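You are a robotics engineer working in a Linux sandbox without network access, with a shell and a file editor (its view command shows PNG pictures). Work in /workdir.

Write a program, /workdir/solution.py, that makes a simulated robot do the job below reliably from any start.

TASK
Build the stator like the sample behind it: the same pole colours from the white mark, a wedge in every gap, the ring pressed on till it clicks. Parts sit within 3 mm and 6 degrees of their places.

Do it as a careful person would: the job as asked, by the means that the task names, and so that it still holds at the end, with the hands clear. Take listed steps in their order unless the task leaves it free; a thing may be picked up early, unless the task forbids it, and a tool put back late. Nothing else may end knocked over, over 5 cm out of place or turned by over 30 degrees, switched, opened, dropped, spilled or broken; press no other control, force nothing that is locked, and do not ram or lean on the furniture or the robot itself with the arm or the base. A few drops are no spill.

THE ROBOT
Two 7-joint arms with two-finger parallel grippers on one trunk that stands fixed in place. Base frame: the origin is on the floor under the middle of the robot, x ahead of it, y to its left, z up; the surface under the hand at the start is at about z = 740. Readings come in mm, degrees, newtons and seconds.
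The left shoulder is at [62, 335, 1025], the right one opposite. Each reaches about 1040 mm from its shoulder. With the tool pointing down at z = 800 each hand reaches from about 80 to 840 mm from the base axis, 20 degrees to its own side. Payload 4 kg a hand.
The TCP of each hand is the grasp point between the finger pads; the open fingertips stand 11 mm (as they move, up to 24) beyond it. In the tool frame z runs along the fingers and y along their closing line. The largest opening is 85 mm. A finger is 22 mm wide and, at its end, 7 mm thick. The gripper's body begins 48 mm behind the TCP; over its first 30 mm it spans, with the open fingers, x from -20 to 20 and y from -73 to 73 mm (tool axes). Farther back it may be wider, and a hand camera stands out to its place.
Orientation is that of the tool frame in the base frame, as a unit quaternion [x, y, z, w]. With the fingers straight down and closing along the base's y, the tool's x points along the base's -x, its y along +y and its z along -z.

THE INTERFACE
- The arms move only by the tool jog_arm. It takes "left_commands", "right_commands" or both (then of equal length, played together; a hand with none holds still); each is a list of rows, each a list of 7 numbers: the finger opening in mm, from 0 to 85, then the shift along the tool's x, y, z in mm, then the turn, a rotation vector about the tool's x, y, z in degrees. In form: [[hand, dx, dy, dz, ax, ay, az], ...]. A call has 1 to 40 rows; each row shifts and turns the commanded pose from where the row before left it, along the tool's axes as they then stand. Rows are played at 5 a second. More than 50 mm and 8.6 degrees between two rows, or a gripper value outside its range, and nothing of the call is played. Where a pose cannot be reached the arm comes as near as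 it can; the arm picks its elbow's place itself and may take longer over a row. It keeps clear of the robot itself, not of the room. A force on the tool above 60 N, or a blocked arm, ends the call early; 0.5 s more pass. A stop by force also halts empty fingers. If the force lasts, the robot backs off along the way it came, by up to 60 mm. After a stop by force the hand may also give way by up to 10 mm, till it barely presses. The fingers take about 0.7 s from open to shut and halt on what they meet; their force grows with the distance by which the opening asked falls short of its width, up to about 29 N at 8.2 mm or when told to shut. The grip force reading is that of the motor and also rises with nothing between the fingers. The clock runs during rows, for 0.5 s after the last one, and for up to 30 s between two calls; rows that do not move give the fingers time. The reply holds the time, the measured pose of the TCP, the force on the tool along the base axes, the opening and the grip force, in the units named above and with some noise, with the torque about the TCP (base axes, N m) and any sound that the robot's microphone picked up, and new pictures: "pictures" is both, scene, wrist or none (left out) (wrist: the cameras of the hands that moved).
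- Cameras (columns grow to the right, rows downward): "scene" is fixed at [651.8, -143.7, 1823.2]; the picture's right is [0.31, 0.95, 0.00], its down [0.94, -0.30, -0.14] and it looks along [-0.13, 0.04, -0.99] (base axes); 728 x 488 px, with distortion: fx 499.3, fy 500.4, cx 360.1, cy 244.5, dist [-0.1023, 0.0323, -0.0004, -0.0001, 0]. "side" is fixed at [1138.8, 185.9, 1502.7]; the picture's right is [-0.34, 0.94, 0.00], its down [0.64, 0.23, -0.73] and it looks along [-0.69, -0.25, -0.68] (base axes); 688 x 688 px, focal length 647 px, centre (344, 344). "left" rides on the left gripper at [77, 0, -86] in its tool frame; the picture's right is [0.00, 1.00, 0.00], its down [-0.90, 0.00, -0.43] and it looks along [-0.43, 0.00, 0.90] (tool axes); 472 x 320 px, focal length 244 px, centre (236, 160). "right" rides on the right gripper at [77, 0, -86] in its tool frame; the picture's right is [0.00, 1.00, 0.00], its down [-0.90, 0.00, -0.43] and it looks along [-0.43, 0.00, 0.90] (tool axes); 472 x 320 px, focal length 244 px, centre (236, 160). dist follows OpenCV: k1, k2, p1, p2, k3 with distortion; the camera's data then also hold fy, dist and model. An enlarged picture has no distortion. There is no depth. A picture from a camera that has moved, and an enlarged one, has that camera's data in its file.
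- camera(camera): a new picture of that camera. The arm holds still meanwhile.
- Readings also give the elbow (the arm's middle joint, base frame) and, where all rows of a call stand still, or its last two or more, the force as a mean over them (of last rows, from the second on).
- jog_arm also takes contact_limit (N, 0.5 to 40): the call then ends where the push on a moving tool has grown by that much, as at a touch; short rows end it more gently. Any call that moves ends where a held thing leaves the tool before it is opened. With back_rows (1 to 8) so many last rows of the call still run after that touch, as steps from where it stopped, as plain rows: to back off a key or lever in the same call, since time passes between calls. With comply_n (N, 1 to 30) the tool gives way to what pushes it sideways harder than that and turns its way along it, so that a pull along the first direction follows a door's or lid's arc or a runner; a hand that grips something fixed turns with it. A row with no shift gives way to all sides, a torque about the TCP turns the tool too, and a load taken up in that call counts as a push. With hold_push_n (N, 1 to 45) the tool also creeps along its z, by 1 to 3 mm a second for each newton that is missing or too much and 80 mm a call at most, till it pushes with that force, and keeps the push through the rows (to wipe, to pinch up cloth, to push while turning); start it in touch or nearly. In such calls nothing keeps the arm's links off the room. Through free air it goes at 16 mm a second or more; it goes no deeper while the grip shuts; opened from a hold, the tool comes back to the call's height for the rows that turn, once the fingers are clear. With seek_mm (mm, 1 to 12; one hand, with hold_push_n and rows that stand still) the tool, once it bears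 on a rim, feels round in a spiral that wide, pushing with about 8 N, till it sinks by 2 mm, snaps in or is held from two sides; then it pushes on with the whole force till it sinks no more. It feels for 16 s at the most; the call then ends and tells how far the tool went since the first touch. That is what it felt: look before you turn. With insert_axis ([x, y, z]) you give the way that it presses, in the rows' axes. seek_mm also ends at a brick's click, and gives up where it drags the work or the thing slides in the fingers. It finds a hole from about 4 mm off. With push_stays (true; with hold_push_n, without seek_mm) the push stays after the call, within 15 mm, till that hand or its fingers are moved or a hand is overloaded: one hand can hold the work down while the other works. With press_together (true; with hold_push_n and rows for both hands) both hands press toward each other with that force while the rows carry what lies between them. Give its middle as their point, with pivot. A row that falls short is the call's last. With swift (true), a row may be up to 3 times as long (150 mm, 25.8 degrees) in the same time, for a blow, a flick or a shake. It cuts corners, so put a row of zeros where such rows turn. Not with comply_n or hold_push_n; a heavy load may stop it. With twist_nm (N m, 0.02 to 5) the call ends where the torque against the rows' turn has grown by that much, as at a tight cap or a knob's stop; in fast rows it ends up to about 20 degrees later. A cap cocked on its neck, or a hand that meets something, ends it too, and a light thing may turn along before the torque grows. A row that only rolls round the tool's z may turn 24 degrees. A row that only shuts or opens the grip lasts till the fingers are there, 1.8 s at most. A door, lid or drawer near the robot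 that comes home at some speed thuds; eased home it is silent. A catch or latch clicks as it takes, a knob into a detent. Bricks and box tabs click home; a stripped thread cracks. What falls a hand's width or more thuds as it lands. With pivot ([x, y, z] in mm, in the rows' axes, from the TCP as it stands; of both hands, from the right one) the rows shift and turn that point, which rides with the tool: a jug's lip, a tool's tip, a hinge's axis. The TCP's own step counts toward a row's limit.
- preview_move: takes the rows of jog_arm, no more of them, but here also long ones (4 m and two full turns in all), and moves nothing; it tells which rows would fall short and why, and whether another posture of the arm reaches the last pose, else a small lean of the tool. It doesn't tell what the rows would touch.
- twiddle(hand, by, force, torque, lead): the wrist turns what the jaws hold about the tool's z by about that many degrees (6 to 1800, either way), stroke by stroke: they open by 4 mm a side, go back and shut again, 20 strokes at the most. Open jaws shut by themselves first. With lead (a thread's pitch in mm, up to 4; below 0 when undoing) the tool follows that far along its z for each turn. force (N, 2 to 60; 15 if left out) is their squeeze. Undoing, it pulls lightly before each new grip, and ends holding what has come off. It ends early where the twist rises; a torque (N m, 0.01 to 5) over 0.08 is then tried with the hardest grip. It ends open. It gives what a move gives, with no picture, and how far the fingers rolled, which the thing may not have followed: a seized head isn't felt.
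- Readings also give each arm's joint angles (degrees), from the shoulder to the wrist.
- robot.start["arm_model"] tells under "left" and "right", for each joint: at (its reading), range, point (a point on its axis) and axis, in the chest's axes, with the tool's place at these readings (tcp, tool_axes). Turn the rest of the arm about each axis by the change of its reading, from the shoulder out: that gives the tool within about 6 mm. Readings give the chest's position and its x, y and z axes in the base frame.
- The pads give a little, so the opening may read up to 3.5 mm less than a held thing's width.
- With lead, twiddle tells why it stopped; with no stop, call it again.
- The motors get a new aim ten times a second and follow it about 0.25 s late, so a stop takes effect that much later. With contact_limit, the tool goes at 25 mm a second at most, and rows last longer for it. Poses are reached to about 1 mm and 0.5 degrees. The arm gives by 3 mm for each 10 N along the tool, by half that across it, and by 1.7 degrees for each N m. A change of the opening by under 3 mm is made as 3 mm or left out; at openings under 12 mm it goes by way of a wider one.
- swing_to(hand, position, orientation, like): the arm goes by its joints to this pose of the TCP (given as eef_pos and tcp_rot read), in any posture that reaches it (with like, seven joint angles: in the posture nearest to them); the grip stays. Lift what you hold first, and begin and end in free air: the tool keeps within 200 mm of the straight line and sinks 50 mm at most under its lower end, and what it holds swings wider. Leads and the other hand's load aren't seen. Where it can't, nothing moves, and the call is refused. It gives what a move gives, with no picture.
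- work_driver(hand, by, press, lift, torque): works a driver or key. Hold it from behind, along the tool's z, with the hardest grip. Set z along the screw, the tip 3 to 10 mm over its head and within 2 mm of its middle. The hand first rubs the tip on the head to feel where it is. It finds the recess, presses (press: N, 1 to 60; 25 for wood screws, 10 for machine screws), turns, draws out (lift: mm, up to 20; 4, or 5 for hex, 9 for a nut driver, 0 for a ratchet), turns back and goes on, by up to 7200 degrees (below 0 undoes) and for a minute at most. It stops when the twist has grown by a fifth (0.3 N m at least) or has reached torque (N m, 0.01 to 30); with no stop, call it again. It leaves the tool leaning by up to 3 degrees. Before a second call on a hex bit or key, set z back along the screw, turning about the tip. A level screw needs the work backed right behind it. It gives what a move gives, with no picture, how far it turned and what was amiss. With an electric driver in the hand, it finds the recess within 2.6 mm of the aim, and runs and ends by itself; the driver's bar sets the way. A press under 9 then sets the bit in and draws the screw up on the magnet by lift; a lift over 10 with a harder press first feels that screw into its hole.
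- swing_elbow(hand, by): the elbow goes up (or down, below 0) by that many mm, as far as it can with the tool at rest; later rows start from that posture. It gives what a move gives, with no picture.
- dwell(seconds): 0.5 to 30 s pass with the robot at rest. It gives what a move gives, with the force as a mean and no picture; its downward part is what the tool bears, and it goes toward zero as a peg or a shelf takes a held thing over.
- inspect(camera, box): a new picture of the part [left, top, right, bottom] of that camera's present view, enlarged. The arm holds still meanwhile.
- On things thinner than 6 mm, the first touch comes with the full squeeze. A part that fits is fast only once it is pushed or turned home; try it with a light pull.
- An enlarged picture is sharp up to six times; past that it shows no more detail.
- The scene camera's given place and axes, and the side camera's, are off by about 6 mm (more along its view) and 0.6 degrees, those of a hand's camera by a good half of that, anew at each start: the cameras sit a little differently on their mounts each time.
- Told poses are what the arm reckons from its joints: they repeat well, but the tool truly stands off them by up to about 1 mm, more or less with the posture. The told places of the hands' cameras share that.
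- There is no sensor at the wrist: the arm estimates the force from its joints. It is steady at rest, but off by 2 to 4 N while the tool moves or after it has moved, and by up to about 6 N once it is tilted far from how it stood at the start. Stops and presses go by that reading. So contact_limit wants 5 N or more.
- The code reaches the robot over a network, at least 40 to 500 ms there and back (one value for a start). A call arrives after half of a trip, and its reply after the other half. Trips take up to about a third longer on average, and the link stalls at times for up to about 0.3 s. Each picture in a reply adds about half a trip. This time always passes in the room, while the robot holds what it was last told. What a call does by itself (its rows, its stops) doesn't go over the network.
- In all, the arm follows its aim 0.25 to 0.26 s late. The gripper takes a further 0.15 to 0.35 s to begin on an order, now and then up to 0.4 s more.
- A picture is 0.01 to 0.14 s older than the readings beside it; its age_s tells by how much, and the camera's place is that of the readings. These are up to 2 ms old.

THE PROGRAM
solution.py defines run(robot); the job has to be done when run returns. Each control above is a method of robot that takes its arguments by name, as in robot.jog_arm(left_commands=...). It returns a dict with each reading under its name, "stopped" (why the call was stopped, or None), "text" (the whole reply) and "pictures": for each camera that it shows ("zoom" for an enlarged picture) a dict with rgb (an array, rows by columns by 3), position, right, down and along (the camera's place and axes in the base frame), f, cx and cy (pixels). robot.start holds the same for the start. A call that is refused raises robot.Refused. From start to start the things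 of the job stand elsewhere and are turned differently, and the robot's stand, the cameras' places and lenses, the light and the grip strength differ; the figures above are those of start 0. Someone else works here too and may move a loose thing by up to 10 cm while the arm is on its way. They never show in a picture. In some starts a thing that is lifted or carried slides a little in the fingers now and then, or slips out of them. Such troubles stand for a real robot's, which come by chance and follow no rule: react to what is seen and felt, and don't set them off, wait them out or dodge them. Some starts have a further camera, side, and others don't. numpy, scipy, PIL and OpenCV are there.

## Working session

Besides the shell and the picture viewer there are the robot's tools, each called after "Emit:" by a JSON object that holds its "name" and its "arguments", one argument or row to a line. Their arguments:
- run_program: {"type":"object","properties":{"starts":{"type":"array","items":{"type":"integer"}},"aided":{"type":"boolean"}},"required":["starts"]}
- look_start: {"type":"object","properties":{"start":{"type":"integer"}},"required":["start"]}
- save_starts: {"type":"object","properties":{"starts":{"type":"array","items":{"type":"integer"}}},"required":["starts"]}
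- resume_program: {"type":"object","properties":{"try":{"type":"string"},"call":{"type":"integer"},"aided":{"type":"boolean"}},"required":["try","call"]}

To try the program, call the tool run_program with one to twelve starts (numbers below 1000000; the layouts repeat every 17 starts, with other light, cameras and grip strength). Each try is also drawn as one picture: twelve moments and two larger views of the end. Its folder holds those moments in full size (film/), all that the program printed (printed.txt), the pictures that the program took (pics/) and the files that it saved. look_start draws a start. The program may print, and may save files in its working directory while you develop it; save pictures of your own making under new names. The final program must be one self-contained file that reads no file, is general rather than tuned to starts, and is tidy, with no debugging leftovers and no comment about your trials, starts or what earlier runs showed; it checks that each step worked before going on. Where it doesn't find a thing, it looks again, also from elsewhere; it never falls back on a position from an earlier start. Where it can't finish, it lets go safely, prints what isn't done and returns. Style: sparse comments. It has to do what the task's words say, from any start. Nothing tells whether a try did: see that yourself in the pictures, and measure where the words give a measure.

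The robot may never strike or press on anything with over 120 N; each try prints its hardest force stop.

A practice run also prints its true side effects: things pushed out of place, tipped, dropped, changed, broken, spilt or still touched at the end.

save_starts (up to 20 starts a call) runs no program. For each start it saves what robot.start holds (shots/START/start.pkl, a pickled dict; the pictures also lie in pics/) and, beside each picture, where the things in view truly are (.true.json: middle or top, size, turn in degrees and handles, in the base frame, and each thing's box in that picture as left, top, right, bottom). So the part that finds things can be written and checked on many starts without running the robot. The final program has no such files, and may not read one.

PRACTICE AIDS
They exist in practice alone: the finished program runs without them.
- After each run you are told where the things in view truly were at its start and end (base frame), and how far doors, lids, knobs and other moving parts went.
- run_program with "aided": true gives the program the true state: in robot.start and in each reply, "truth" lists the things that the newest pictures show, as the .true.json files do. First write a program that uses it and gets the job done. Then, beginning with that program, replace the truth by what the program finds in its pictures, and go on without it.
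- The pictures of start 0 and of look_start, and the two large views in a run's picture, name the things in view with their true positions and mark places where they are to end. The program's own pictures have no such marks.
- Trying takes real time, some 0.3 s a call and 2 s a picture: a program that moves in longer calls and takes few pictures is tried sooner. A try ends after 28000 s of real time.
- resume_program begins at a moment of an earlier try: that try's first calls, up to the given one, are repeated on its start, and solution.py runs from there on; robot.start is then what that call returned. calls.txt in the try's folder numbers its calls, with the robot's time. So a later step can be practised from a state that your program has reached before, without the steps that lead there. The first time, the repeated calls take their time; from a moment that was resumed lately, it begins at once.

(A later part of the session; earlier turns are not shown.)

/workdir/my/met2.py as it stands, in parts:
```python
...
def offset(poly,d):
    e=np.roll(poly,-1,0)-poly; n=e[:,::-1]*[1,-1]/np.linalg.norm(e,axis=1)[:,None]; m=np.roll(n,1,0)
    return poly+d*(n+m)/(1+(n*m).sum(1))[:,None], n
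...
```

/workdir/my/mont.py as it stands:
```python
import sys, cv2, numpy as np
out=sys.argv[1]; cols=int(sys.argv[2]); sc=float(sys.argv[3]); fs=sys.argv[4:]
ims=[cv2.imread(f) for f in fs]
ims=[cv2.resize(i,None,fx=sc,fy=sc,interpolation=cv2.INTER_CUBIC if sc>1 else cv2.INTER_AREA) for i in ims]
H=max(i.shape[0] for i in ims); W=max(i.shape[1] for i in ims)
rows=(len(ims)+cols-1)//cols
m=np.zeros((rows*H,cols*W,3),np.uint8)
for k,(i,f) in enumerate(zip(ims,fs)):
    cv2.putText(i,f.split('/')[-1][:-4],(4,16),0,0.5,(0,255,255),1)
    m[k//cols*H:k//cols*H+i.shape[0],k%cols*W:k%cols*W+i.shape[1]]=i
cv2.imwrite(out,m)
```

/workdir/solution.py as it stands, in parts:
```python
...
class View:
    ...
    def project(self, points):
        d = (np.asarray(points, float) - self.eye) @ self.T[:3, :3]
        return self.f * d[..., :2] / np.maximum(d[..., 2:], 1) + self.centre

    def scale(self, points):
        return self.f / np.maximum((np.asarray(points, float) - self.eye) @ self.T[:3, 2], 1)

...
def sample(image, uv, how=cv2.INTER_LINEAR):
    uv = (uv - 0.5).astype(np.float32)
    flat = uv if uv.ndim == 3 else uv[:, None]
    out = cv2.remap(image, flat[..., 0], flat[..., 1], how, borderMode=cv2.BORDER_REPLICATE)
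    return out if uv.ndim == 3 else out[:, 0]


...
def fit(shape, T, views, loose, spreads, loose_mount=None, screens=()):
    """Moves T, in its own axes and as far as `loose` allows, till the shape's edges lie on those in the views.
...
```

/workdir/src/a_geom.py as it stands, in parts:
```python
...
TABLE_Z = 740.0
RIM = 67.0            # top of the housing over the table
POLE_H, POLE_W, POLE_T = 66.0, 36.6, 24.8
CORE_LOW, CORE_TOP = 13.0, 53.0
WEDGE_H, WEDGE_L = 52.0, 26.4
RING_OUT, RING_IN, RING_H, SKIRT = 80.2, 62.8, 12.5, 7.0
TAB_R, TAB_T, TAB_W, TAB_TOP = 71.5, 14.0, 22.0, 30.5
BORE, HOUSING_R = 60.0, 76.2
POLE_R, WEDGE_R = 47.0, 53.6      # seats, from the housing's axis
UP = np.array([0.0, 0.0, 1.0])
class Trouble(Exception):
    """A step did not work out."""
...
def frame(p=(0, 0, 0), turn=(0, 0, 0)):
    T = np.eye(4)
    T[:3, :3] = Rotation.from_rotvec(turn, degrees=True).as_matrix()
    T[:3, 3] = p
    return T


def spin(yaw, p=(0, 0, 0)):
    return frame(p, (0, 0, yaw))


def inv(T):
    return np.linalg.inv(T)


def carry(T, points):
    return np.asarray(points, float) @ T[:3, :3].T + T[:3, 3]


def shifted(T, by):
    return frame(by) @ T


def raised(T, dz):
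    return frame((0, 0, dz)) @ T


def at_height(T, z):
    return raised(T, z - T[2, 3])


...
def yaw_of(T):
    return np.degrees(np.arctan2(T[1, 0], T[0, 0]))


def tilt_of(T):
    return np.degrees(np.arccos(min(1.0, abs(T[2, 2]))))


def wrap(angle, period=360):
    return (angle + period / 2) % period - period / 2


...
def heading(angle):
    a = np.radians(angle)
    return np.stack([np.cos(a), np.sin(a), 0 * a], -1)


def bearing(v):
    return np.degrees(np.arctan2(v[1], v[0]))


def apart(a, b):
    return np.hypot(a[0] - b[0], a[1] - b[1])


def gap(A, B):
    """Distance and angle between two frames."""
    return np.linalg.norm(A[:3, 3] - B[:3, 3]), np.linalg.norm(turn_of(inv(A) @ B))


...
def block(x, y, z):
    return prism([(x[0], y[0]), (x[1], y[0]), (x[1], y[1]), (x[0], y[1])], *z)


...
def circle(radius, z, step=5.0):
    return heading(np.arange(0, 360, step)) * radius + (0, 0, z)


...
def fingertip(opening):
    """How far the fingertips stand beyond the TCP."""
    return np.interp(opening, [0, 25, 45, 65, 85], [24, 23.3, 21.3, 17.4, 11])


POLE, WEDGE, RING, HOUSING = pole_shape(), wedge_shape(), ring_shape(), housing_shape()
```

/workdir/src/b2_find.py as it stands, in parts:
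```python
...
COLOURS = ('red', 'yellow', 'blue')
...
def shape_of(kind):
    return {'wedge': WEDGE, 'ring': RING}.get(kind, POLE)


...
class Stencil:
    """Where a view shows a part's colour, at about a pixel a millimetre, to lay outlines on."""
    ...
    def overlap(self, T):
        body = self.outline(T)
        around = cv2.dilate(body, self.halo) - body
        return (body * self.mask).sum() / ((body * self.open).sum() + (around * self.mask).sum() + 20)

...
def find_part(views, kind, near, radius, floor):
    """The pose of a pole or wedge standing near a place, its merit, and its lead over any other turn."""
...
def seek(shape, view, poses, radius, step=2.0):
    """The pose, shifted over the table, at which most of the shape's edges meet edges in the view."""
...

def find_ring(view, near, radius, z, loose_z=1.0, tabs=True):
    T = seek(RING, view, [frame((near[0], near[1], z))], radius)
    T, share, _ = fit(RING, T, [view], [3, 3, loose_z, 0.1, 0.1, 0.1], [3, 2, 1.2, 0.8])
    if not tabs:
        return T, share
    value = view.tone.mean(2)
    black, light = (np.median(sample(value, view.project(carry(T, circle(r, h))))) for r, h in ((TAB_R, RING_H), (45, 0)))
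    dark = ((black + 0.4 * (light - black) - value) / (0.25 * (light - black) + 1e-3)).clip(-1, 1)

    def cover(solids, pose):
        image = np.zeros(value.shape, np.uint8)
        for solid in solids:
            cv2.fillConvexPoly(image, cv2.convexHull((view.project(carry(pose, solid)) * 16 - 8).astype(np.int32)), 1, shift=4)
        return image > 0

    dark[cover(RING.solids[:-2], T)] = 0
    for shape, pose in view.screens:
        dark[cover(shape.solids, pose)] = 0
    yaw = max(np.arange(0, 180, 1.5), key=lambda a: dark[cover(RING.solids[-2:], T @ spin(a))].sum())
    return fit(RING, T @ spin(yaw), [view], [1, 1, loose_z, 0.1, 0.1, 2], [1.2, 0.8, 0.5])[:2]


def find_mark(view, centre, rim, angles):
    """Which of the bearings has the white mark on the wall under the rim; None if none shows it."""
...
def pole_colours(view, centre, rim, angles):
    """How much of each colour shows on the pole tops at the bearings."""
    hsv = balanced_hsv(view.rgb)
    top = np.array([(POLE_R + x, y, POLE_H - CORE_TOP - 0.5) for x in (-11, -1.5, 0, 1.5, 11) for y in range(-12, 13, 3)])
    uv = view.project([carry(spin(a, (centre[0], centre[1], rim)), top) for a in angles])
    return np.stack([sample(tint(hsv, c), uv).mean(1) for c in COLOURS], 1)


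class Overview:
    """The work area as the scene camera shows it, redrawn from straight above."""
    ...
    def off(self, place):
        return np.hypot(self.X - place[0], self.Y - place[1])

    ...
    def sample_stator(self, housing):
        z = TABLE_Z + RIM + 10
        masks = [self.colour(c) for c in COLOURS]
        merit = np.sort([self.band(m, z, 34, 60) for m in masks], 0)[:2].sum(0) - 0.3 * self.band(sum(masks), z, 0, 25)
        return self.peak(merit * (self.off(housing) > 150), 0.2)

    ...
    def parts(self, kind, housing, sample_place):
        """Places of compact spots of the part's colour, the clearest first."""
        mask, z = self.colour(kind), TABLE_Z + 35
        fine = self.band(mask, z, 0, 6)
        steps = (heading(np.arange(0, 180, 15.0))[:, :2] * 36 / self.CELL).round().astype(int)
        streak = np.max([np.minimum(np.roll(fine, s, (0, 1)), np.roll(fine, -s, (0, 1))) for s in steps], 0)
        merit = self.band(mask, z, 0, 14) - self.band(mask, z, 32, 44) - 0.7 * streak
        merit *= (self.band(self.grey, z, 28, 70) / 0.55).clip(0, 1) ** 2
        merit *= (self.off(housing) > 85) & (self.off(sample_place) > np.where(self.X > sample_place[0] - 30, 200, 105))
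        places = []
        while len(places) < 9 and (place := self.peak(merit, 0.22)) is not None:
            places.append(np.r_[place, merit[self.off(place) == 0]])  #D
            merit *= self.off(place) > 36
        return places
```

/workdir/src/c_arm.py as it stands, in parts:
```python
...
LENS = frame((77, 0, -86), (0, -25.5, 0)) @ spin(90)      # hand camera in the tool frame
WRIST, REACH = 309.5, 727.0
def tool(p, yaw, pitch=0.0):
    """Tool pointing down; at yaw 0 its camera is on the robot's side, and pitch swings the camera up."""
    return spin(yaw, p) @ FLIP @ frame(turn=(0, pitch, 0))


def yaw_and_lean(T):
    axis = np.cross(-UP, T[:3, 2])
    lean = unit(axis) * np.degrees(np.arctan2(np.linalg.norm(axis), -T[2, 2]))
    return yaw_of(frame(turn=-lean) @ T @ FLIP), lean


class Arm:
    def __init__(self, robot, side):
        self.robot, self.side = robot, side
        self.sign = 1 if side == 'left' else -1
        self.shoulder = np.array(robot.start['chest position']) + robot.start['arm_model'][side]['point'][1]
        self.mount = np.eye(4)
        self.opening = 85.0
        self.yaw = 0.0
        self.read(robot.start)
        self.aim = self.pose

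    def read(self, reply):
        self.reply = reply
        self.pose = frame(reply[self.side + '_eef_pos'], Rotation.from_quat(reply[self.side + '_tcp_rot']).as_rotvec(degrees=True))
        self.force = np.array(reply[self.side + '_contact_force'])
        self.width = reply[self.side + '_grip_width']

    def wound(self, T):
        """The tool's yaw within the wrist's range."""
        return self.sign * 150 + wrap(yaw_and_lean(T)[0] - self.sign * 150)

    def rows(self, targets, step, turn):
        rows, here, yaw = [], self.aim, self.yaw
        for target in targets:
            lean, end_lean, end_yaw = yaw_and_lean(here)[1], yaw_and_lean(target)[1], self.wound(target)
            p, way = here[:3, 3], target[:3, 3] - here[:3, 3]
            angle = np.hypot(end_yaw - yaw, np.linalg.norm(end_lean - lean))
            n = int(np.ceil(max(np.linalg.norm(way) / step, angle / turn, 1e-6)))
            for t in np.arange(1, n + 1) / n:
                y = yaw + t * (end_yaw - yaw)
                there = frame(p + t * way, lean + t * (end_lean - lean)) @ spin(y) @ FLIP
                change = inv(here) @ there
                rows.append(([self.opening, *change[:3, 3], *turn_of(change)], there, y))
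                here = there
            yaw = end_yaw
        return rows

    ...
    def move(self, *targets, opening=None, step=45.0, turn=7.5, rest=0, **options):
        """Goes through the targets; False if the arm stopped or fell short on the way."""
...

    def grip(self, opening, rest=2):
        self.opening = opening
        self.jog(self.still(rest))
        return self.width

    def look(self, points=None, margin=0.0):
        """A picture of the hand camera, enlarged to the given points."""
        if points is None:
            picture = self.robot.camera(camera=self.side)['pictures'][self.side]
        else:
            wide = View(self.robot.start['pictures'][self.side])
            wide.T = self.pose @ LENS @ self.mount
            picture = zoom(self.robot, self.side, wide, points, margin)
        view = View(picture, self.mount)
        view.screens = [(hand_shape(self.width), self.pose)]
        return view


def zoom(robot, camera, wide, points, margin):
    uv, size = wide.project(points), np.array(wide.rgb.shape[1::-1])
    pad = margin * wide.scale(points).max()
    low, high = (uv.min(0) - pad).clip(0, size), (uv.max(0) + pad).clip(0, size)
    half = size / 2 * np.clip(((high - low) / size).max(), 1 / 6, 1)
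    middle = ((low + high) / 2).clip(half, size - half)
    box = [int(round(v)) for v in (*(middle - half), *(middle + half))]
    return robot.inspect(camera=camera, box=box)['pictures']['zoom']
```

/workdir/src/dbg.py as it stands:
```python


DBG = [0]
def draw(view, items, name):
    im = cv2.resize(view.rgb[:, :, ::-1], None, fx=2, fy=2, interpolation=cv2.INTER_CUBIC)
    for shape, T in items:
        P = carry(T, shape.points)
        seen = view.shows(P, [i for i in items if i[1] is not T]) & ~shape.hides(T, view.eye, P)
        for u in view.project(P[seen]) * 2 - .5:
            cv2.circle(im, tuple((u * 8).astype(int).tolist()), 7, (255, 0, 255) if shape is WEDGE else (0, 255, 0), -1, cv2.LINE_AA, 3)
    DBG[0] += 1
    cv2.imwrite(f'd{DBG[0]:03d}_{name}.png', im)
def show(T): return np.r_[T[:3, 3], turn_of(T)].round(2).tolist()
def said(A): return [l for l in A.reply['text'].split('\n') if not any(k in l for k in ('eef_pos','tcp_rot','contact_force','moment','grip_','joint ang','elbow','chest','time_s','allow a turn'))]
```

```bash
cd /workdir; export OMP_NUM_THREADS=1; python - <<'E'
s=open('src/b2_find.py').read()
s=s.replace("places.append(np.r_[place, merit[self.off(place) == 0]])  #D","places.append(place)")
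s=s.replace('''def find_ring(view''','''def find_housing(views, guess):
    """The housing's pose, the share of its edges met, and the camera's mounting that makes the views agree."""
    rows, places = [np.diag([0.02, 0.02, 0.5, 0.15, 0.15, 0.15])], [np.r_[guess[:3, 3] * (0.02, 0.02, 0.5), 0, 0, 0]]
    good = []
    for view in views:
        T = seek(HOUSING, view, [guess @ spin(a) for a in (-6, -3, 0, 3, 6)], 36)
        T, share, _ = fit(HOUSING, T, [view], [3, 3, 4, 0.1, 0.1, 3], [3, 2, 1.2, 0.8, 0.5])
        print('   view', show(T), round(share, 2))  #D
        if share > 0.55:
            good.append((view, T))
            rows.append(np.hstack([np.eye(3), -view.T[:3, :3]]))
            places.append(T[:3, 3])
    if len(good) < 3:
        return guess, 0.0, np.eye(4)
    x = np.linalg.lstsq(np.vstack(rows), np.concatenate(places), rcond=None)[0]
    for view, _ in good:
        view.T = view.T @ frame(x[3:])
    T = guess @ spin(np.median([yaw_of(inv(guess) @ T) for _, T in good]))
    T[:3, 3] = x[:3]
    return fit(HOUSING, T, [v for v, _ in good], [3, 3, 1, 0.1, 0.1, 1], [2, 1.2, 0.8, 0.5, 0.4], [3, 3, 3, 0.4, 0.4, 0.4])


def find_ring(view''')
open('src/b2_find.py','w').write(s)

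s=open('src/c_arm.py').read()
s=s.replace('''    def wound(self, T):
        """The tool's yaw within the wrist's range."""
        return self.sign * 150 + wrap(yaw_and_lean(T)[0] - self.sign * 150)
''','''    def wrist(self, T):
        return carry(T, (0, 0, -WRIST)) - self.shoulder

    def twist(self, T):
        """How far the last joint stands from the middle of its range."""
        return wrap(yaw_and_lean(T)[0] - self.sign * 165 - bearing(self.wrist(T)))

    def wound(self, T):
        """The tool's yaw within the wrist's range."""
        return self.sign * 165 + bearing(self.wrist(T)) + self.twist(T)

    def strain(self, T):
        """How ill a pose suits the arm; infinite out of its range."""
        far, twist = np.linalg.norm(self.wrist(T)), abs(self.twist(T))
        if far > REACH or twist > 160 or T[2, 2] > -0.55:
            return np.inf
        return (max(0, far - 690) / 20) ** 2 + (max(0, twist - 115) / 20) ** 2 + (tilt_of(T) / 20) ** 2

    def can(self, *targets):
        rows = [[float(v) for v in row] for row, _, _ in self.rows(targets, 300, 45)]
        try:
            return 'short' not in self.robot.preview_move(**{self.side + '_commands': rows})['text']
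        except self.robot.Refused:
            return True
''')
s=s.replace('''    def grip(self, opening, rest=2):''','''    def grip(self, opening, rest=3):''')
open('src/c_arm.py','w').write(s)
E
cat > src/d_plan.py <<'E'


# ---------------------------------------------------------------- planning

class Grip:
    """A tool pose in a part's frame, from the place of the fingertips."""

    def __init__(self, tip, yaw, pitch, width, spare, cost=0.0):
        self.T = tool(np.array(tip, float) + UP * 11 * abs(np.sin(np.radians(pitch))), yaw, pitch) @ frame((0, 0, -fingertip(width)))
        self.width, self.opening = width, width + spare
        self.cost = cost + (min(pitch, 0) / 25) ** 2


def grips(kind, seating):
    """The ways to hold a part; with seating, only those that can put it in its seat."""
    if kind == 'ring':
        ways = [((s * TAB_R, 0, TAB_TOP - 9.5), 90, TAB_T, 16, 1.0) for s in (1, -1)]
        ways += [((s * (TAB_R + 2.5), 0, TAB_TOP - 15), 0, TAB_W, 14, 0.0) for s in (1, -1)]
    elif kind == 'wedge':
        ways = [((1.45, -3.3 * s, WEDGE_H - 15), 30 * s, 23.2, 15, 0.0) for s in (1, -1)]
        ways += [((0, 0, WEDGE_H - 15), 90, WEDGE_L, 14, 1.5)]
    else:
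        ways = [((0, 0, POLE_H - 11.3), 90, POLE_T, 18, 0.0)] + [((0, 0, POLE_H - 24), 0, POLE_W - 0.5, 16, 1.0)] * (not seating)
    return [Grip(tip, yaw + flip, pitch, width, spare, cost) for tip, yaw, width, spare, cost in ways
            for flip in (0, 180) for pitch in (0, 8, -8, 16, -16, 24, -24, 32, -32, 40)]


def hand_points(opening):
    """Points over the outside of the fingers, the gripper and its camera."""
    w, tip = opening / 2, fingertip(opening)
    boxes = [((-11, 0, 11), (s * w, s * (w + 7.5)), (tip, tip - 12, tip - 24)) for s in (1, -1)]
    boxes += [((-14, 14), (s * w, s * (w + 12), s * (w + 22)), (tip - 26, -25)) for s in (1, -1)]
    boxes += [((-38, -20, 20, 38), range(-73, 74, 18), (-48, -85)), ((45, 60, 80, 100), (-24, 0, 24), (-66, -90, -112))]
    return np.vstack([np.stack(np.meshgrid(*box), -1).reshape(-1, 3) for box in boxes])


def clearance(points, posts, floor):
    """The least distance of the points from the floor and from posts (x, y, radius, top)."""
    posts = np.reshape(posts, (-1, 4))
    beside = np.linalg.norm(points[:, None, :2] - posts[:, :2], axis=2) - posts[:, 2]
    return min(np.maximum(beside, points[:, 2:] - posts[:, 3]).min(initial=np.inf), points[:, 2].min() - floor)


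def crowding(T, opening, posts, floor):
    room = clearance(carry(T, hand_points(opening)), posts, floor)
    return np.inf if room < -4 else (max(0, 7 - room) / 3) ** 2


def viewpoints(arm, target, distance, posts):
    """Tool poses that aim the hand camera at the target: (strain, pose, bearing of the eye, slant)."""
    axis = heading(bearing(arm.shoulder - target) + 90)
    found = []
    for lean in range(0, 50, 8):
        for yaw in range(0, 360, 15):
            T = frame(turn=axis * lean) @ tool((0, 0, 0), yaw)
            eye = T @ LENS
            T = shifted(T, target - eye[:3, 2] * distance - eye[:3, 3])
            strain = arm.strain(T)
            if strain < np.inf and clearance(carry(T, hand_points(85)), posts, SAFE_Z) > 10:
                found.append((strain, T, bearing(-eye[:3, 2]), tilt_of(eye)))
    return found
E
cat > src/e_job.py <<'E'


# ---------------------------------------------------------------- the job

class Job:
    def __init__(self, robot):
        self.robot = robot
        self.arms = [Arm(robot, 'left'), Arm(robot, 'right')]
        self.busy = list(self.arms)       # arms that are not parked
        self.housing = {}                 # its frame as each arm reckons it, x towards the mark
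        self.centre = None
        self.sample = None
        self.loose = []                   # (kind, place) on the table
        self.seated = []                  # (shape, pose in the housing's frame)
        self.spots = []                   # places where something was seen to stand
        self.floor = TABLE_Z

    # ---- getting about

    def posts(self, skip=None):
        posts = [(*self.centre[:2, 3], 80, self.floor + RIM + 13), (*self.centre[:2, 3], 125, self.floor + 18)] if self.centre is not None else []
        if self.sample is not None:
            posts += [(*self.sample, 88, self.floor + 93)]
            posts += [(*(self.sample + heading(a)[:2] * 115), 42, self.floor + 165) for a in range(-75, 76, 15)]
        for kind, place in self.loose:
            if place is not skip:
                posts += [(*place, *{'wedge': (15, self.floor + WEDGE_H), 'ring': (80, self.floor + TAB_TOP)}.get(kind, (23, self.floor + POLE_H)))]
        return posts

    def travel(self, arm, T, opening=None, load=None, rest=2):
        """Goes up, across and down to T, with hand and load above everything on the table."""
        for other in self.busy[:]:
            if other is not arm and not arm.parking(T):
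                self.park(other)
        if arm not in self.busy:
            self.busy.append(arm)
        points = hand_points(85 if load is None else arm.width)
        points = points if load is None else np.vstack([points, load])
        posts, low = self.posts(), min(T[2, 3], arm.aim[2, 3])
        for z in np.arange(low, low + 300, 12):
            way = [arm.reachable(at_height(pose, max(z, pose[2, 3]))) for pose in (arm.aim, T)]
            poses = [pose for _, pose, _ in arm.rows(way[1:], 25, 10, way[0])]
            if all(clearance(carry(pose, points), posts, SAFE_Z) > 8 for pose in poses + way[:1]):
                break
        if gap(way[0], arm.aim)[0] > 3 and opening not in (None, arm.opening):
            self.must(arm, arm.move(way[0], step=30))
        self.must(arm, arm.move(*way, T, opening=opening, step=45 if load is None else 32, turn=8 if load is None else 6.5, rest=rest))

    def must(self, arm, went):
        if not went:
            print('   stop', said(arm))  #D
            raise Trouble('the %s arm stopped on its way' % arm.side)

    def park(self, arm):
        self.travel(arm, arm.home, rest=0)
        self.busy.remove(arm)

    def view_from(self, arms, target, distance, side=None, slant=30, twist=None):
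        """Takes the hand camera that suits best to a view of the target; returns its arm."""
        options = []
        for arm in arms:
            for cost, T, eye_side, eye_slant in viewpoints(arm, np.array(target, float), distance, self.posts()):
                cost = 0.3 * cost + (0 if slant is None else (eye_slant - slant) / 8) ** 2
                cost += (0 if side is None else wrap(eye_side - side) / 20) ** 2
                cost += abs(arm.wound(T) - arm.yaw) / 200 if twist is None else ((arm.twist(T) - twist) / 15) ** 2
                options.append((cost, arm, T))
        for _, arm, T in sorted(options, key=first)[:12]:
            self.clear_for(arm)
            if arm.can(T):
                self.travel(arm, T, opening=85)
                return arm
        raise Trouble('no hand camera can be brought to look at %d, %d' % (target[0], target[1]))

    def clear_for(self, arm):
        for other in self.busy[:]:
            if other is not arm:
                self.park(other)

    # ---- looking

    def survey(self):
        """Finds the housing, the sample and the loose parts from above."""
        self.clear_for(None)
        seen = Overview(self.robot.camera(camera='scene')['pictures']['scene'])
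        housing = seen.housing() if self.centre is None else seek(HOUSING, seen.view, [self.centre], 36)
        if housing is None:
            raise Trouble('the housing is not to be seen')
        if self.centre is None:
            self.centre = housing
        if not self.seated:
            self.offset = (self.centre - housing)[:2, 3]
        here = self.centre[:2, 3] - self.offset
        sample_place = seen.sample_stator(here)
        if sample_place is None:
            raise Trouble('the sample is not to be seen')
        self.sample = sample_place + self.offset
        self.loose = [(kind, p + self.offset) for kind in COLOURS + ('wedge',) for p in seen.parts(kind, here, sample_place)]
        ring = seen.ring([here, sample_place])
        self.loose += [('ring', ring + self.offset)] if ring is not None else []
        print('survey', self.offset.round(), self.sample.round(), [(k[0], *p.round().astype(int).tolist()) for k, p in self.loose])  #D

    def calibrate(self, arm):
        """Measures the housing from several sides, and with it how the hand camera sits."""
        rim, views = carry(self.centre, circle(HOUSING_R, 0)), []
        for twists in ((120, 40, -40, -120), (-80, 0, 80)):
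            for twist in twists:
                self.view_from([arm], self.centre[:3, 3], 225, slant=None, twist=twist * -arm.sign)
                views.append(arm.look(rim, 40))
            for view in views:
                view.T = view.told
            T, share, mount = find_housing(views, self.centre)
            print(arm.side, 'housing', show(T), round(share, 2), 'mount', show(mount))  #D
            if share > 0.6:
                draw(views[0], [(HOUSING, T)], 'cal')  #D
                arm.mount, self.housing[arm] = mount, T
                self.centre, self.floor = T, T[2, 3] - RIM
                return
        raise Trouble('the housing could not be measured')

    def find_housing_mark(self):
        for side in (180, 120, 240, 60, 300, 0):
            arm = self.view_from(self.arms, self.centre[:3, 3] - 15 * UP, 250, side, 48)
            H = self.housing[arm]
            view = arm.look(carry(H, circle(HOUSING_R, -15)), 20)
            angle = find_mark(view, H[:2, 3], H[2, 3], yaw_of(H) + np.arange(0, 360, 60))
            print('mark', angle); draw(view, [(HOUSING, H)], 'mark')  #D
            if angle is not None:
                self.housing = {a: T @ spin(angle - yaw_of(H)) for a, T in self.housing.items()}
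                return
        raise Trouble("the housing's white mark was not found")

    def read_sample(self):
        """The sample's pole colours, anticlockwise from its white mark."""
        rim = self.floor + RIM
        for side in (180, 135, 225, 160, 200, 90, 270):
            arm = self.view_from(self.arms, (*self.sample, rim - 10), 290, side, 43)
            view = arm.look(circle(RING_OUT, rim - 10) + (*self.sample, 0), 45)
            ring, share = find_ring(view, self.sample, 40, rim - SKIRT, tabs=False)
            mark = find_mark(view, ring[:2, 3], rim, np.arange(0, 360, 1.0))
            print('sample', show(ring), round(share, 2), mark); draw(view, [(RING, ring)], 'sample')  #D
            if share > 0.4 and mark is not None:
                amounts = pole_colours(view, ring[:2, 3], rim, mark + np.arange(0, 360, 60))
                print(amounts.round(2).tolist())  #D
                second, most = np.sort(amounts, 1)[:, 1:].T
                if (most > 0.2).all() and (most > 2 * second).all():
                    return [COLOURS[i] for i in amounts.argmax(1)]
            self.survey()
        raise Trouble('the sample could not be read')

    def locate(self, arm, kind, place):
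        """The pose of the part that stands near the place, from a look of the hand camera."""
        target = np.array([*place, self.floor + (10 if kind == 'ring' else 32)])
        if kind == 'ring':
            self.view_from([arm], target, 250, slant=28)
            view = arm.look(circle(RING_OUT, 0) + target, 35)
            P, merit = find_ring(view, place, 30, self.floor)
            print('  locate ring', show(P), round(merit, 2), error(arm, kind, P)); draw(view, [(RING, P)], 'ring')  #D
            return P if merit > 0.5 else None
        views, side = [], None
        for _ in range(3):
            self.view_from([arm], target, 200, side, 38)
            views.append(arm.look(target + block((-25, 25), (-25, 25), (-32, 34)), 18))
            P, merit, lead = find_part(views, kind, place, 22, self.floor)
            print('  locate', kind, P is not None and show(P), round(merit, 2), round(lead, 2), P is not None and error(arm, kind, P)); draw(views[-1], [(shape_of(kind), P)] * (P is not None), 'find')  #D
            if merit < 0.55:
                return None
            if merit > 0.7 and lead > 0.04:
                return P
            place, side = P[:2, 3], bearing(views[-1].eye - target) + 100
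        return P if merit > 0.65 else None

    # ---- handling

    def plan(self, arm, kind, P, goals, place, seating):
        """The best grip that takes the part from P to one of the goals, and that goal; None if there is none."""
        shift = P[:2, 3] - place
        around = [np.r_[np.array(p[:2]) + shift * (p[2] < 30), p[2:]] for p in self.posts(place)]
        there = [p for p in self.posts(place) if not seating or apart(p, goals[0][:2, 3]) > 70 or p[2] < 30]
        options = []
        for grip in grips(kind, seating):
            T = P @ grip.T
            cost = grip.cost + (arm.strain(T) + arm.strain(raised(T, 95))) / 2
            if cost < np.inf:
                cost += crowding(T, grip.opening, around, self.floor)
                for goal in goals:
                    end = goal @ grip.T
                    strain = (arm.strain(end) + arm.strain(raised(end, 85))) / 2
                    if cost + strain < np.inf:
                        options.append((cost + strain + crowding(end, grip.opening, there, self.floor), grip, goal))
        for cost, grip, goal in sorted(options, key=first)[:10]:
            if cost < np.inf and arm.can(raised(P @ grip.T, 95), P @ grip.T, raised(P @ grip.T, 95), raised(goal @ grip.T, 85), goal @ grip.T):
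                print('  plan', round(cost, 1), 'w', grip.width, 'tilt', round(tilt_of(grip.T)), 'twist', round(arm.twist(P @ grip.T)), round(arm.twist(goal @ grip.T)))  #D
                return grip, goal
            print('  plan refused', round(cost, 1), round(arm.twist(P @ grip.T)), round(arm.twist(goal @ grip.T)))  #D
        return None

    def pick(self, arm, kind, P, grip):
        """Takes the part up; returns its pose in the tool frame."""
        shape = shape_of(kind)
        self.travel(arm, raised(P @ grip.T, 42), opening=grip.opening)
        view = arm.look(carry(P, shape.corners), 15)
        P, share, _ = fit(shape, P, [view], [2, 2, 0.7, 0.1, 0.1, 3], [2, 1.2, 0.8, 0.5, 0.4])
        cover = 1.0 if kind == 'ring' else Stencil(view, kind, P[:3, 3]).overlap(P)
        print('  hover', show(P), round(share, 2), round(cover, 2), error(arm, kind, P)); draw(view, [(shape, P)], 'hover')  #D
        if share < 0.45 or cover < 0.65:
            raise Trouble('the %s is no longer where it was seen' % name(kind))
        T = P @ grip.T
        self.must(arm, arm.move(raised(T, 28), T, step=8, contact_limit=8, rest=1))
        width = arm.grip(0, 4)
        print('  grip', width, arm.force, show(inv(T) @ arm.pose))  #D
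        if abs(width - grip.width) > 3.5:
            arm.grip(grip.opening)
            raise Trouble('the grip on the %s is not right' % name(kind))
        return inv(arm.pose) @ P

    def measure(self, arm, kind, hold):
        """The held part's pose in the tool frame and the housing's pose, from one picture."""
        shape, H = shape_of(kind), self.housing[arm]
        P = arm.pose @ hold
        view = arm.look(carry(P, shape.corners), 28)
        P, share, _ = fit(shape, P, [view], [2, 2, 2, 2, 2, 2], [2, 1.2, 0.8, 0.5, 0.35])
        cover = 1.0 if kind == 'ring' else Stencil(view, kind, P[:3, 3]).overlap(P)
        screens = [(shape, P)] + [(s, H @ T) for s, T in self.seated]
        seen, housing_share, _ = fit(HOUSING, H, [view], [1, 1, 0.7, 0.1, 0.1, 0.3], [1, 0.6, 0.4], screens=screens)
        print('  measure', show(inv(arm.pose @ hold) @ P), round(share, 2), round(cover, 2), 'H', show(inv(H) @ seen), round(housing_share, 2), arm.width, arm.force); draw(view, [(shape, P), (HOUSING, seen)] + screens[1:], 'held')  #D
        return inv(arm.pose) @ P, seen if housing_share > 0.6 else H

    def insert(self, arm, kind, hold, grip, seat):
        shape = shape_of(kind)
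        load = carry(hold, shape.corners)
        goal = self.housing[arm] @ seat
        self.travel(arm, at_height(goal, SAFE_Z + 10) @ inv(hold), load=load)
        hold, H = self.measure(arm, kind, hold)
        goal = H @ seat @ frame((-0.5, 0, 0))
        lowest = carry(goal @ inv(hold), hand_points(grip.width))[:, 2].min()
        stop = max(2.0, H[2, 3] + (2 if kind in COLOURS else 15.5) - lowest)
        went = arm.move(at_height(goal, SAFE_Z + 2) @ inv(hold), raised(goal, stop) @ inv(hold), step=5, contact_limit=8, rest=1)
        print('  down', went, round(stop, 1), show(inv(goal) @ arm.pose @ hold), arm.force, '' if went else said(arm))  #D
        if (arm.pose @ hold)[2, 3] - goal[2, 3] > stop + 6:
            raise Trouble('the %s does not go in' % name(kind))
        arm.grip(grip.width + 10)
        self.must(arm, arm.move(raised(arm.aim, 30), step=15, rest=2))
        view = arm.look(carry(H @ seat, shape.corners), 15)
        P, share, _ = fit(shape, H @ seat, [view], [1, 1, 3, 1, 1, 1], [2, 1.2, 0.8, 0.5], screens=[(HOUSING, H)] + [(s, H @ T) for s, T in self.seated])
        print('  seated', show(inv(H @ seat) @ P), round(share, 2), error(arm, kind, P), said(arm)); draw(view, [(shape, P), (HOUSING, H)] + [(s, H @ T) for s, T in self.seated], 'seated')  #D

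    def free_spots(self, arm, skip):
        """Upright poses on the bare table, among the things seen on it, that suit both arms."""
        hull = cv2.convexHull(np.float32(self.spots))
        posts, found = self.posts(skip), []
        for x in np.arange(-200, 200, 20.0) + self.centre[0, 3]:
            for y in np.arange(-400, 400, 20.0) + self.centre[1, 3]:
                room = clearance(np.array([[x, y, self.floor + 5]]), posts, -np.inf)
                if room > 35 and cv2.pointPolygonTest(hull, (x, y), True) > -5:
                    far = max(apart((x, y), a.shoulder) for a in self.arms)
                    found.append((max(far, 620) - 2 * min(room, 70), (x, y, self.floor)))
        return [spin(yaw, p) for _, p in sorted(found, key=first)[:1] for yaw in range(0, 360, 30)]

    def set_down(self, arm, kind, hold, grip, goal):
        self.travel(arm, at_height(goal, SAFE_Z + 10) @ inv(hold), load=carry(hold, shape_of(kind).corners))
        self.must(arm, arm.move(raised(goal, 15) @ inv(hold), step=20))
        arm.move(raised(goal, -3) @ inv(hold), step=3, contact_limit=6, rest=1)
        print('  set down', show(inv(goal) @ arm.pose @ hold), arm.force)  #D
        arm.grip(grip.opening)
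        self.must(arm, arm.move(raised(arm.aim, 40), step=15))
        self.loose.append((kind, goal[:2, 3]))

    def choose(self, kind, seat):
        """The arm and the loose part that suit the seat best."""
        options = []
        for rank, place in enumerate(p for k, p in self.loose if k == kind):
            for arm in self.arms:
                at_seat = min(arm.strain(raised(self.housing[arm] @ seat, 60) @ g.T) for g in grips(kind, True))
                far = apart(place, arm.shoulder)
                options.append((min(at_seat, 30) + (max(0, far - 640) / 30) ** 2 + far / 1000 + 50 * (rank >= self.missing(kind)), (arm, place)))
        if not options:
            raise Trouble('no %s is to be seen' % name(kind))
        return min(options, key=first)[1]

    def missing(self, kind):
        return sum(k == kind for k, _ in self.todo)

    def fill(self, kind, seat):
        for _ in range(3):
            arm, place = self.choose(kind, seat)
            print(kind, 'to', round(yaw_of(seat)), 'by', arm.side, 'from', place.round(), 't', arm.reply['time_s'])  #D
            P = self.locate(arm, kind, place)
            if P is None:
                raise Trouble('the %s is not where it was seen' % name(kind))
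            self.spots.append(P[:2, 3])
            direct = self.plan(arm, kind, P, [self.housing[arm] @ seat], place, True)
            way = direct or self.plan(arm, kind, P, self.free_spots(arm, place), place, False)
            if way is None:
                raise Trouble('the %s cannot be gripped' % name(kind))
            grip, goal = way
            hold = self.pick(arm, kind, P, grip)
            self.loose = [item for item in self.loose if item[1] is not place]
            if direct:
                return self.insert(arm, kind, hold, grip, seat)
            self.set_down(arm, kind, hold, grip, goal)
        raise Trouble('the %s could not be brought within reach' % name(kind))

    def build(self):
        self.survey()
        for arm in self.arms:
            self.calibrate(arm)
        self.survey()
        self.spots = [p for _, p in self.loose if _ in COLOURS] + list(carry(self.centre, circle(120, 0, 45))[:, :2])
        self.find_housing_mark()
        colours = self.read_sample()
        print(colours)  #D
        self.todo = [(c, spin(60 * k) @ frame((POLE_R, 0, -CORE_TOP))) for k, c in enumerate(colours)]
        self.todo += [('wedge', spin(60 * k + 30) @ frame((WEDGE_R, 0, -CORE_TOP))) for k in range(6)]
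        while self.todo:
            kind, seat = self.todo[0]
            for _ in range(3):
                try:
                    self.fill(kind, seat)
                    break
                except Trouble as trouble:
                    print('TROUBLE', trouble)  #D
                    if any(a.opening == 0 and a.width > 5 for a in self.arms): return  #D
                    self.survey()
            else:
                return
            self.seated.append((shape_of(kind), seat))
            self.todo.pop(0)
        self.clear_for(None)
        import pickle; pickle.dump(dict(housing={a.side: self.housing[a] for a in self.arms}, mount={a.side: a.mount for a in self.arms}, floor=self.floor, offset=self.offset, seated=[(s is WEDGE, T) for s, T in self.seated]), open('state.pkl', 'wb'))  #D


def name(kind):
    return kind + ' pole' if kind in COLOURS else kind


def run(robot):
    Job(robot).build()
E
python - <<'E'
s=open('/workdir/src/c_arm.py').read()
s=s.replace('''    def rows(self, targets, step, turn):
        rows, here, yaw = [], self.aim, self.yaw
        for target in targets:
            lean, end_lean, end_yaw = yaw_and_lean(here)[1], yaw_and_lean(target)[1], self.wound(target)
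''','''    def reachable(self, T):
        """T, drawn level towards the shoulder till it lies within reach."""
        wrist = self.wrist(T)
        over = np.hypot(*wrist[:2]) - np.sqrt((REACH + 3) ** 2 - wrist[2] ** 2)
        return shifted(T, -heading(bearing(wrist)) * max(over, 0))

    def parking(self, T):
        return T is self.home

    def rows(self, targets, step, turn, start=None):
        rows, here, yaw = [], self.aim if start is None else start, self.yaw
        for target in targets:
            lean, (end_yaw, end_lean) = yaw_and_lean(here)[1], yaw_and_lean(target)
            end_yaw = yaw + wrap(end_yaw - yaw) if abs(wrap(end_yaw - yaw)) < 10 and abs(self.twist(target)) > 160 else self.wound(target)
''')
s=s.replace('''        self.opening = 85.0
''','''        self.home = tool((260, 600 * self.sign, 1000), 150 * self.sign)
        self.opening = 85.0
''')
open('/workdir/src/c_arm.py','w').write(s)
s=open('/workdir/src/a_geom.py').read()
s=s.replace('''RIM = 67.0 ''','''SAFE_Z = TABLE_Z + 84     # above all loose parts and the seated poles
RIM = 67.0 ''')
open('/workdir/src/a_geom.py','w').write(s)
s=open('/workdir/src/dbg.py').read()
s=s.replace("'allow a turn'","'allow a turn','mean force','truth'")
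s+='''def error(arm, kind, P):
    T = [t for t in getattr(arm, 'truth', []) if kind in t['name']]
    if not T: return ''
    c = carry(P, (0, 0, {'wedge': 26, 'ring': 15.5}.get(kind, 33)))
    t = min(T, key=lambda t: apart(t['centre'], c))
    return 'ERR %s %.0f tilt %s' % ((c - t['centre']).round(1).tolist(), wrap(yaw_of(P) - t['yaw']), t.get('tilt'))
'''
open('/workdir/src/dbg.py','w').write(s)
s=open('/workdir/src/c_arm.py').read()
s=s.replace('''        if points is None:
            picture = self.robot.camera(camera=self.side)['pictures'][self.side]
        else:
            wide = View(self.robot.start['pictures'][self.side])
            wide.T = self.pose @ LENS @ self.mount
            picture = zoom(self.robot, self.side, wide, points, margin)
        view = View(picture, self.mount)
''','''        wide = View(self.robot.start['pictures'][self.side])
        wide.T = self.pose @ LENS @ self.mount
        uv, size = wide.project(points), np.array(wide.rgb.shape[1::-1])
        pad = margin * wide.scale(points).max()
        low, high = (uv.min(0) - pad).clip(0, size), (uv.max(0) + pad).clip(0, size)
        half = size / 2 * np.clip(((high - low) / size).max(), 1 / 6, 1)
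        middle = ((low + high) / 2).clip(half, size - half)
        reply = self.robot.inspect(camera=self.side, box=[int(round(v)) for v in (*(middle - half), *(middle + half))])
        self.truth = reply.get('truth', [])  #D
        view = View(reply['pictures']['zoom'], self.mount)
''').replace("def look(self, points=None, margin=0.0)","def look(self, points, margin)")
s=s[:s.index("\n\ndef zoom(")]
open('/workdir/src/c_arm.py','w').write(s)
E
cat > build.sh <<'E'
#!/bin/bash
cd /workdir; cat src/{a_geom,b_vision,b2_find,c_arm,dbg,d_plan,e_job}.py "$@" > solution.py; python -m py_compile solution.py
E
chmod +x build.sh; ./build.sh
```

```text
(no output)
```

Emit:
{"name": "run_program", "arguments": {
  "starts": [0],
  "aided": true
}}

```text
start 0: the program ran to its end; ended at 137 s after 63 calls; force stops 0; side effects: pole is still touched; picture: runs/007_start0/film.png
truly, at the start (base frame, mm): red pole middle [645.0, 89.0, 773.0], turned -60.0 degrees; coil wedge middle [383.0, -382.0, 766.0], turned -93.0 degrees; yellow pole middle [415.0, -97.0, 773.0], turned -172.0 degrees; coil wedge middle [414.0, -307.0, 766.0], turned -86.0 degrees; blue pole middle [412.0, 75.0, 773.0], turned 157.0 degrees; coil wedge middle [396.0, -506.0, 766.0], turned 164.0 degrees; red pole middle [628.0, 213.0, 773.0], turned 143.0 degrees; coil wedge middle [428.0, -370.0, 766.0], turned -9.0 degrees; yellow pole middle [507.0, -13.0, 773.0], turned 60.0 degrees; coil wedge middle [500.0, -286.0, 766.0], turned 76.0 degrees; blue pole middle [514.0, 109.0, 773.0], turned 163.0 degrees; coil wedge middle [496.0, -476.0, 766.0], turned -138.0 degrees; locking ring middle [693.0, -388.0, 756.0], turned -112.0 degrees
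truly, at the end (base frame, mm): red pole middle [645.0, 89.0, 773.0], turned -60.0 degrees; coil wedge middle [383.0, -382.0, 766.0], turned -93.0 degrees; yellow pole middle [532.0, -211.0, 825.0], turned -119.0 degrees; coil wedge middle [414.0, -307.0, 766.0], turned -86.0 degrees; blue pole middle [412.0, 75.0, 773.0], turned 157.0 degrees; coil wedge middle [396.0, -506.0, 766.0], turned 164.0 degrees; red pole middle [508.0, -170.0, 787.0], turned 180.0 degrees; coil wedge middle [428.0, -370.0, 766.0], turned -9.0 degrees; yellow pole middle [507.0, -13.0, 773.0], turned 60.0 degrees; coil wedge middle [500.0, -286.0, 766.0], turned 76.0 degrees; blue pole middle [514.0, 109.0, 773.0], turned 163.0 degrees; coil wedge middle [496.0, -476.0, 766.0], turned -138.0 degrees; locking ring middle [693.0, -388.0, 756.0], turned -112.0 degrees; sample stator middle [784.0, -87.0, 815.0], turned -88.0 degrees
169.17, 804.91, 0.03, 0.02, -0.35] 0.87
   view [553.08, -173.05, 805.35, 0.02, 0.04, -0.33] 0.88
left housing [555.4, -170.43, 806.89, 0.04, 0.02, -0.32] 0.84 mount [-0.14, -1.89, -2.9, 0.15, 0.17, 0.03]
   view [557.5, -168.02, 804.7, 0.04, 0.01, 0.12] 0.8
   view [558.14, -171.47, 804.77, 0.05, 0.03, 0.13] 0.76
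   view [554.13, -173.2, 804.71, 0.05, 0.02, 0.15] 0.74
   view [552.42, -169.86, 804.53, 0.03, -0.0, 0.1] 0.76
right housing [555.42, -170.36, 806.66, 0.02, 0.02, 0.08] 0.73 mount [-3.43, 0.35, -2.03, -0.01, 0.09, 0.08]
survey [ 4. -2.] [779. -87.] [('r', 636, 90), ('r', 619, 213), ('y', 416, -102), ('y', 509, -12), ('b', 404, 68), ('b', 512, 103), ('w', 424, -304), ('w', 502, -282), ('w', 404, -500), ('w', 499, -472), ('w', 439, -364), ('w', 392, -382), ('r', 694, -382)]
mark 180.07954635171285
sample [783.85, -87.26, 800.74, 0.0, -0.02, 0.0] 0.65 183.0
[[0.9800000190734863, 0.0, 0.0], [0.0, 0.9300000071525574, 0.0], [0.0, 0.0, 0.9599999785423279], [0.9599999785423279, 0.0, 0.0], [0.0, 0.9900000095367432, 0.0], [0.0, 0.0, 0.9399999976158142]]
['red', 'yellow', 'blue', 'red', 'yellow', 'blue']
red to 0 by left from [619. 213.] t 40.5
  locate red [628.59, 210.69, 740.18, 0.0, -0.0, 142.4] 0.9 0.07 ERR [0.6, -2.3, 0.2] -1 tilt 0
  plan 0.3 w 24.8 tilt 0 twist -100 -27
  hover [628.84, 210.67, 740.34, 0.01, -0.0, 142.63] 0.98 0.93 ERR [0.8, -2.3, 0.3] -0 tilt 0
  grip 25.2 [0.7 0.8 0. ] [-0.64, 0.04, -0.55, 0.11, 0.05, -0.19]
  measure [-0.36, 0.3, 0.33, -0.18, -0.84, 0.29] 0.93 0.95 H [-0.04, 0.02, -0.05, 0.01, 0.0, -0.02] 0.91 25.2 [ 0.8  0.8 -3. ]
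  down True 2.0 [-0.23, 0.98, 2.04, 0.13, -0.12, 0.04] [-0.1 -1.5 -1.4] 
  seated [-0.21, 0.6, 0.61, -0.28, -0.19, 0.07] 0.98 ERR [0.7, -0.9, 0.5] -0 tilt 0 []
yellow to 60 by right from [ 416. -102.] t 83.5
  locate yellow [415.1, -97.61, 739.56, 0.0, 0.01, -171.73] 0.84 0.26 ERR [0.1, -0.6, -0.4] 0 tilt 0
  plan 0.1 w 24.8 tilt 0 twist 50 121
  hover [415.79, -96.79, 739.73, 0.01, 0.01, -171.94] 0.96 0.88 ERR [0.8, 0.2, -0.3] 0 tilt 0
  grip 25.2 [-0.8 -0.3  2.2] [-0.14, -0.41, 0.23, 0.01, -0.0, -0.05]
  measure [0.78, -0.09, 0.24, -0.0, -0.1, -0.89] 0.88 0.93 H [0.2, 0.01, -0.06, -0.0, 0.0, 0.04] 0.88 25.2 [ 0.2 -2.2 -1.4]
  down False 2.0 [0.45, -0.57, 38.48, 0.16, -0.2, -0.13] [-0.8 -1.3 -1.1] ["stopped in row 12 (right hand): the force on the tool changed by as much as was asked; the commanded pose now lies on the row's line, as far along as the tool got"]
TROUBLE the yellow pole does not go in
```

```bash
cd /workdir/runs/007_start0; ls; head -8 printed.txt | cut -c1-250; python ../../my/mont.py ../../my/a.png 3 0.42 d001* d003* d004* d005* d006* d007* d008* d010* d011*; grep -i sample ../../shots/0/pics/*.true.json | head -3 | cut -c1-200
```

```text
calls.txt
d001_cal.png
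d002_cal.png
d003_mark.png
d004_sample.png
d005_find.png
d006_hover.png
d007_held.png
d008_seated.png
d009_find.png
d010_hover.png
d011_held.png
film
film.png
pics
printed.txt
solution.py
survey [0. 0.] [775. -85.] [('r', 632, 92), ('r', 615, 215), ('y', 412, -100), ('y', 505, -10), ('b', 400, 70), ('b', 508, 105), ('w', 418, -305), ('w', 498, -280), ('w', 400, -498), ('w', 495, -470), ('w', 435, -362), ('w', 388, -380), ('r', 690, -3
   view [559.22, -171.23, 806.02, -0.0, -0.01, -0.38] 0.9
   view [556.92, -167.29, 805.25, 0.02, -0.02, -0.3] 0.88
   view [552.4, -169.17, 804.91, 0.03, 0.02, -0.35] 0.87
   view [553.08, -173.05, 805.35, 0.02, 0.04, -0.33] 0.88
left housing [555.4, -170.43, 806.89, 0.04, 0.02, -0.32] 0.84 mount [-0.14, -1.89, -2.9, 0.15, 0.17, 0.03]
   view [557.5, -168.02, 804.7, 0.04, 0.01, 0.12] 0.8
   view [558.14, -171.47, 804.77, 0.05, 0.03, 0.13] 0.76
```

View /workdir/my/a.png

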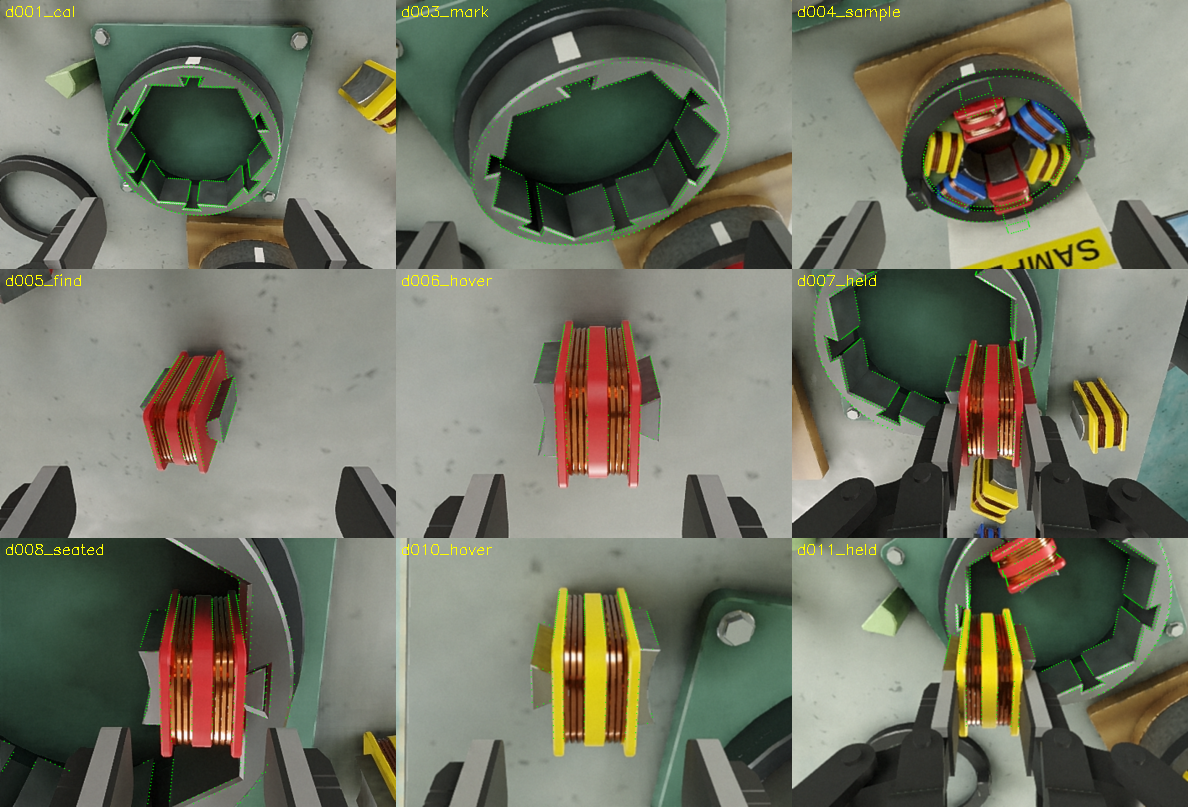

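```bash
cd /workdir; python - <<'E'
s=open('src/e_job.py').read()
a=s.index("        load = carry(hold, shape.corners)\n        goal = self.housing[arm] @ seat"); b=s.index("        arm.grip(grip.width + 10)")
s=s[:a]+'''        for limit, *offset in ((15, -0.4, 0), (20, -0.4, 0), (20, 0.5, 1), (20, 0.5, -1), (20, -1.2, 0)):
            self.travel(arm, at_height(self.housing[arm] @ seat, SAFE_Z + 10) @ inv(hold), load=carry(hold, shape.corners))
            hold, H = self.measure(arm, kind, hold)
            goal = H @ seat @ frame((*offset, 0))
            lowest = carry(goal @ inv(hold), hand_points(grip.width))[:, 2].min()
            stop = max(2.0, H[2, 3] + (2 if kind in COLOURS else 15.5) - lowest)
            went = arm.move(at_height(goal, SAFE_Z + 2) @ inv(hold), raised(goal, stop) @ inv(hold), step=5, contact_limit=limit, rest=1)
            print('  down', went, round(stop, 1), show(inv(goal) @ arm.pose @ hold), arm.force, '' if went else said(arm))  #D
            if (arm.pose @ hold)[2, 3] - goal[2, 3] < stop + 6:
                break
        else:
            raise Trouble('the %s does not go in' % name(kind))
'''+s[b:]
s=s.replace("print(amounts.round(2).tolist())","print(amounts.astype(float).round(2).tolist())")
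open('src/e_job.py','w').write(s)
E
./build.sh
```

```text
(no output)
```

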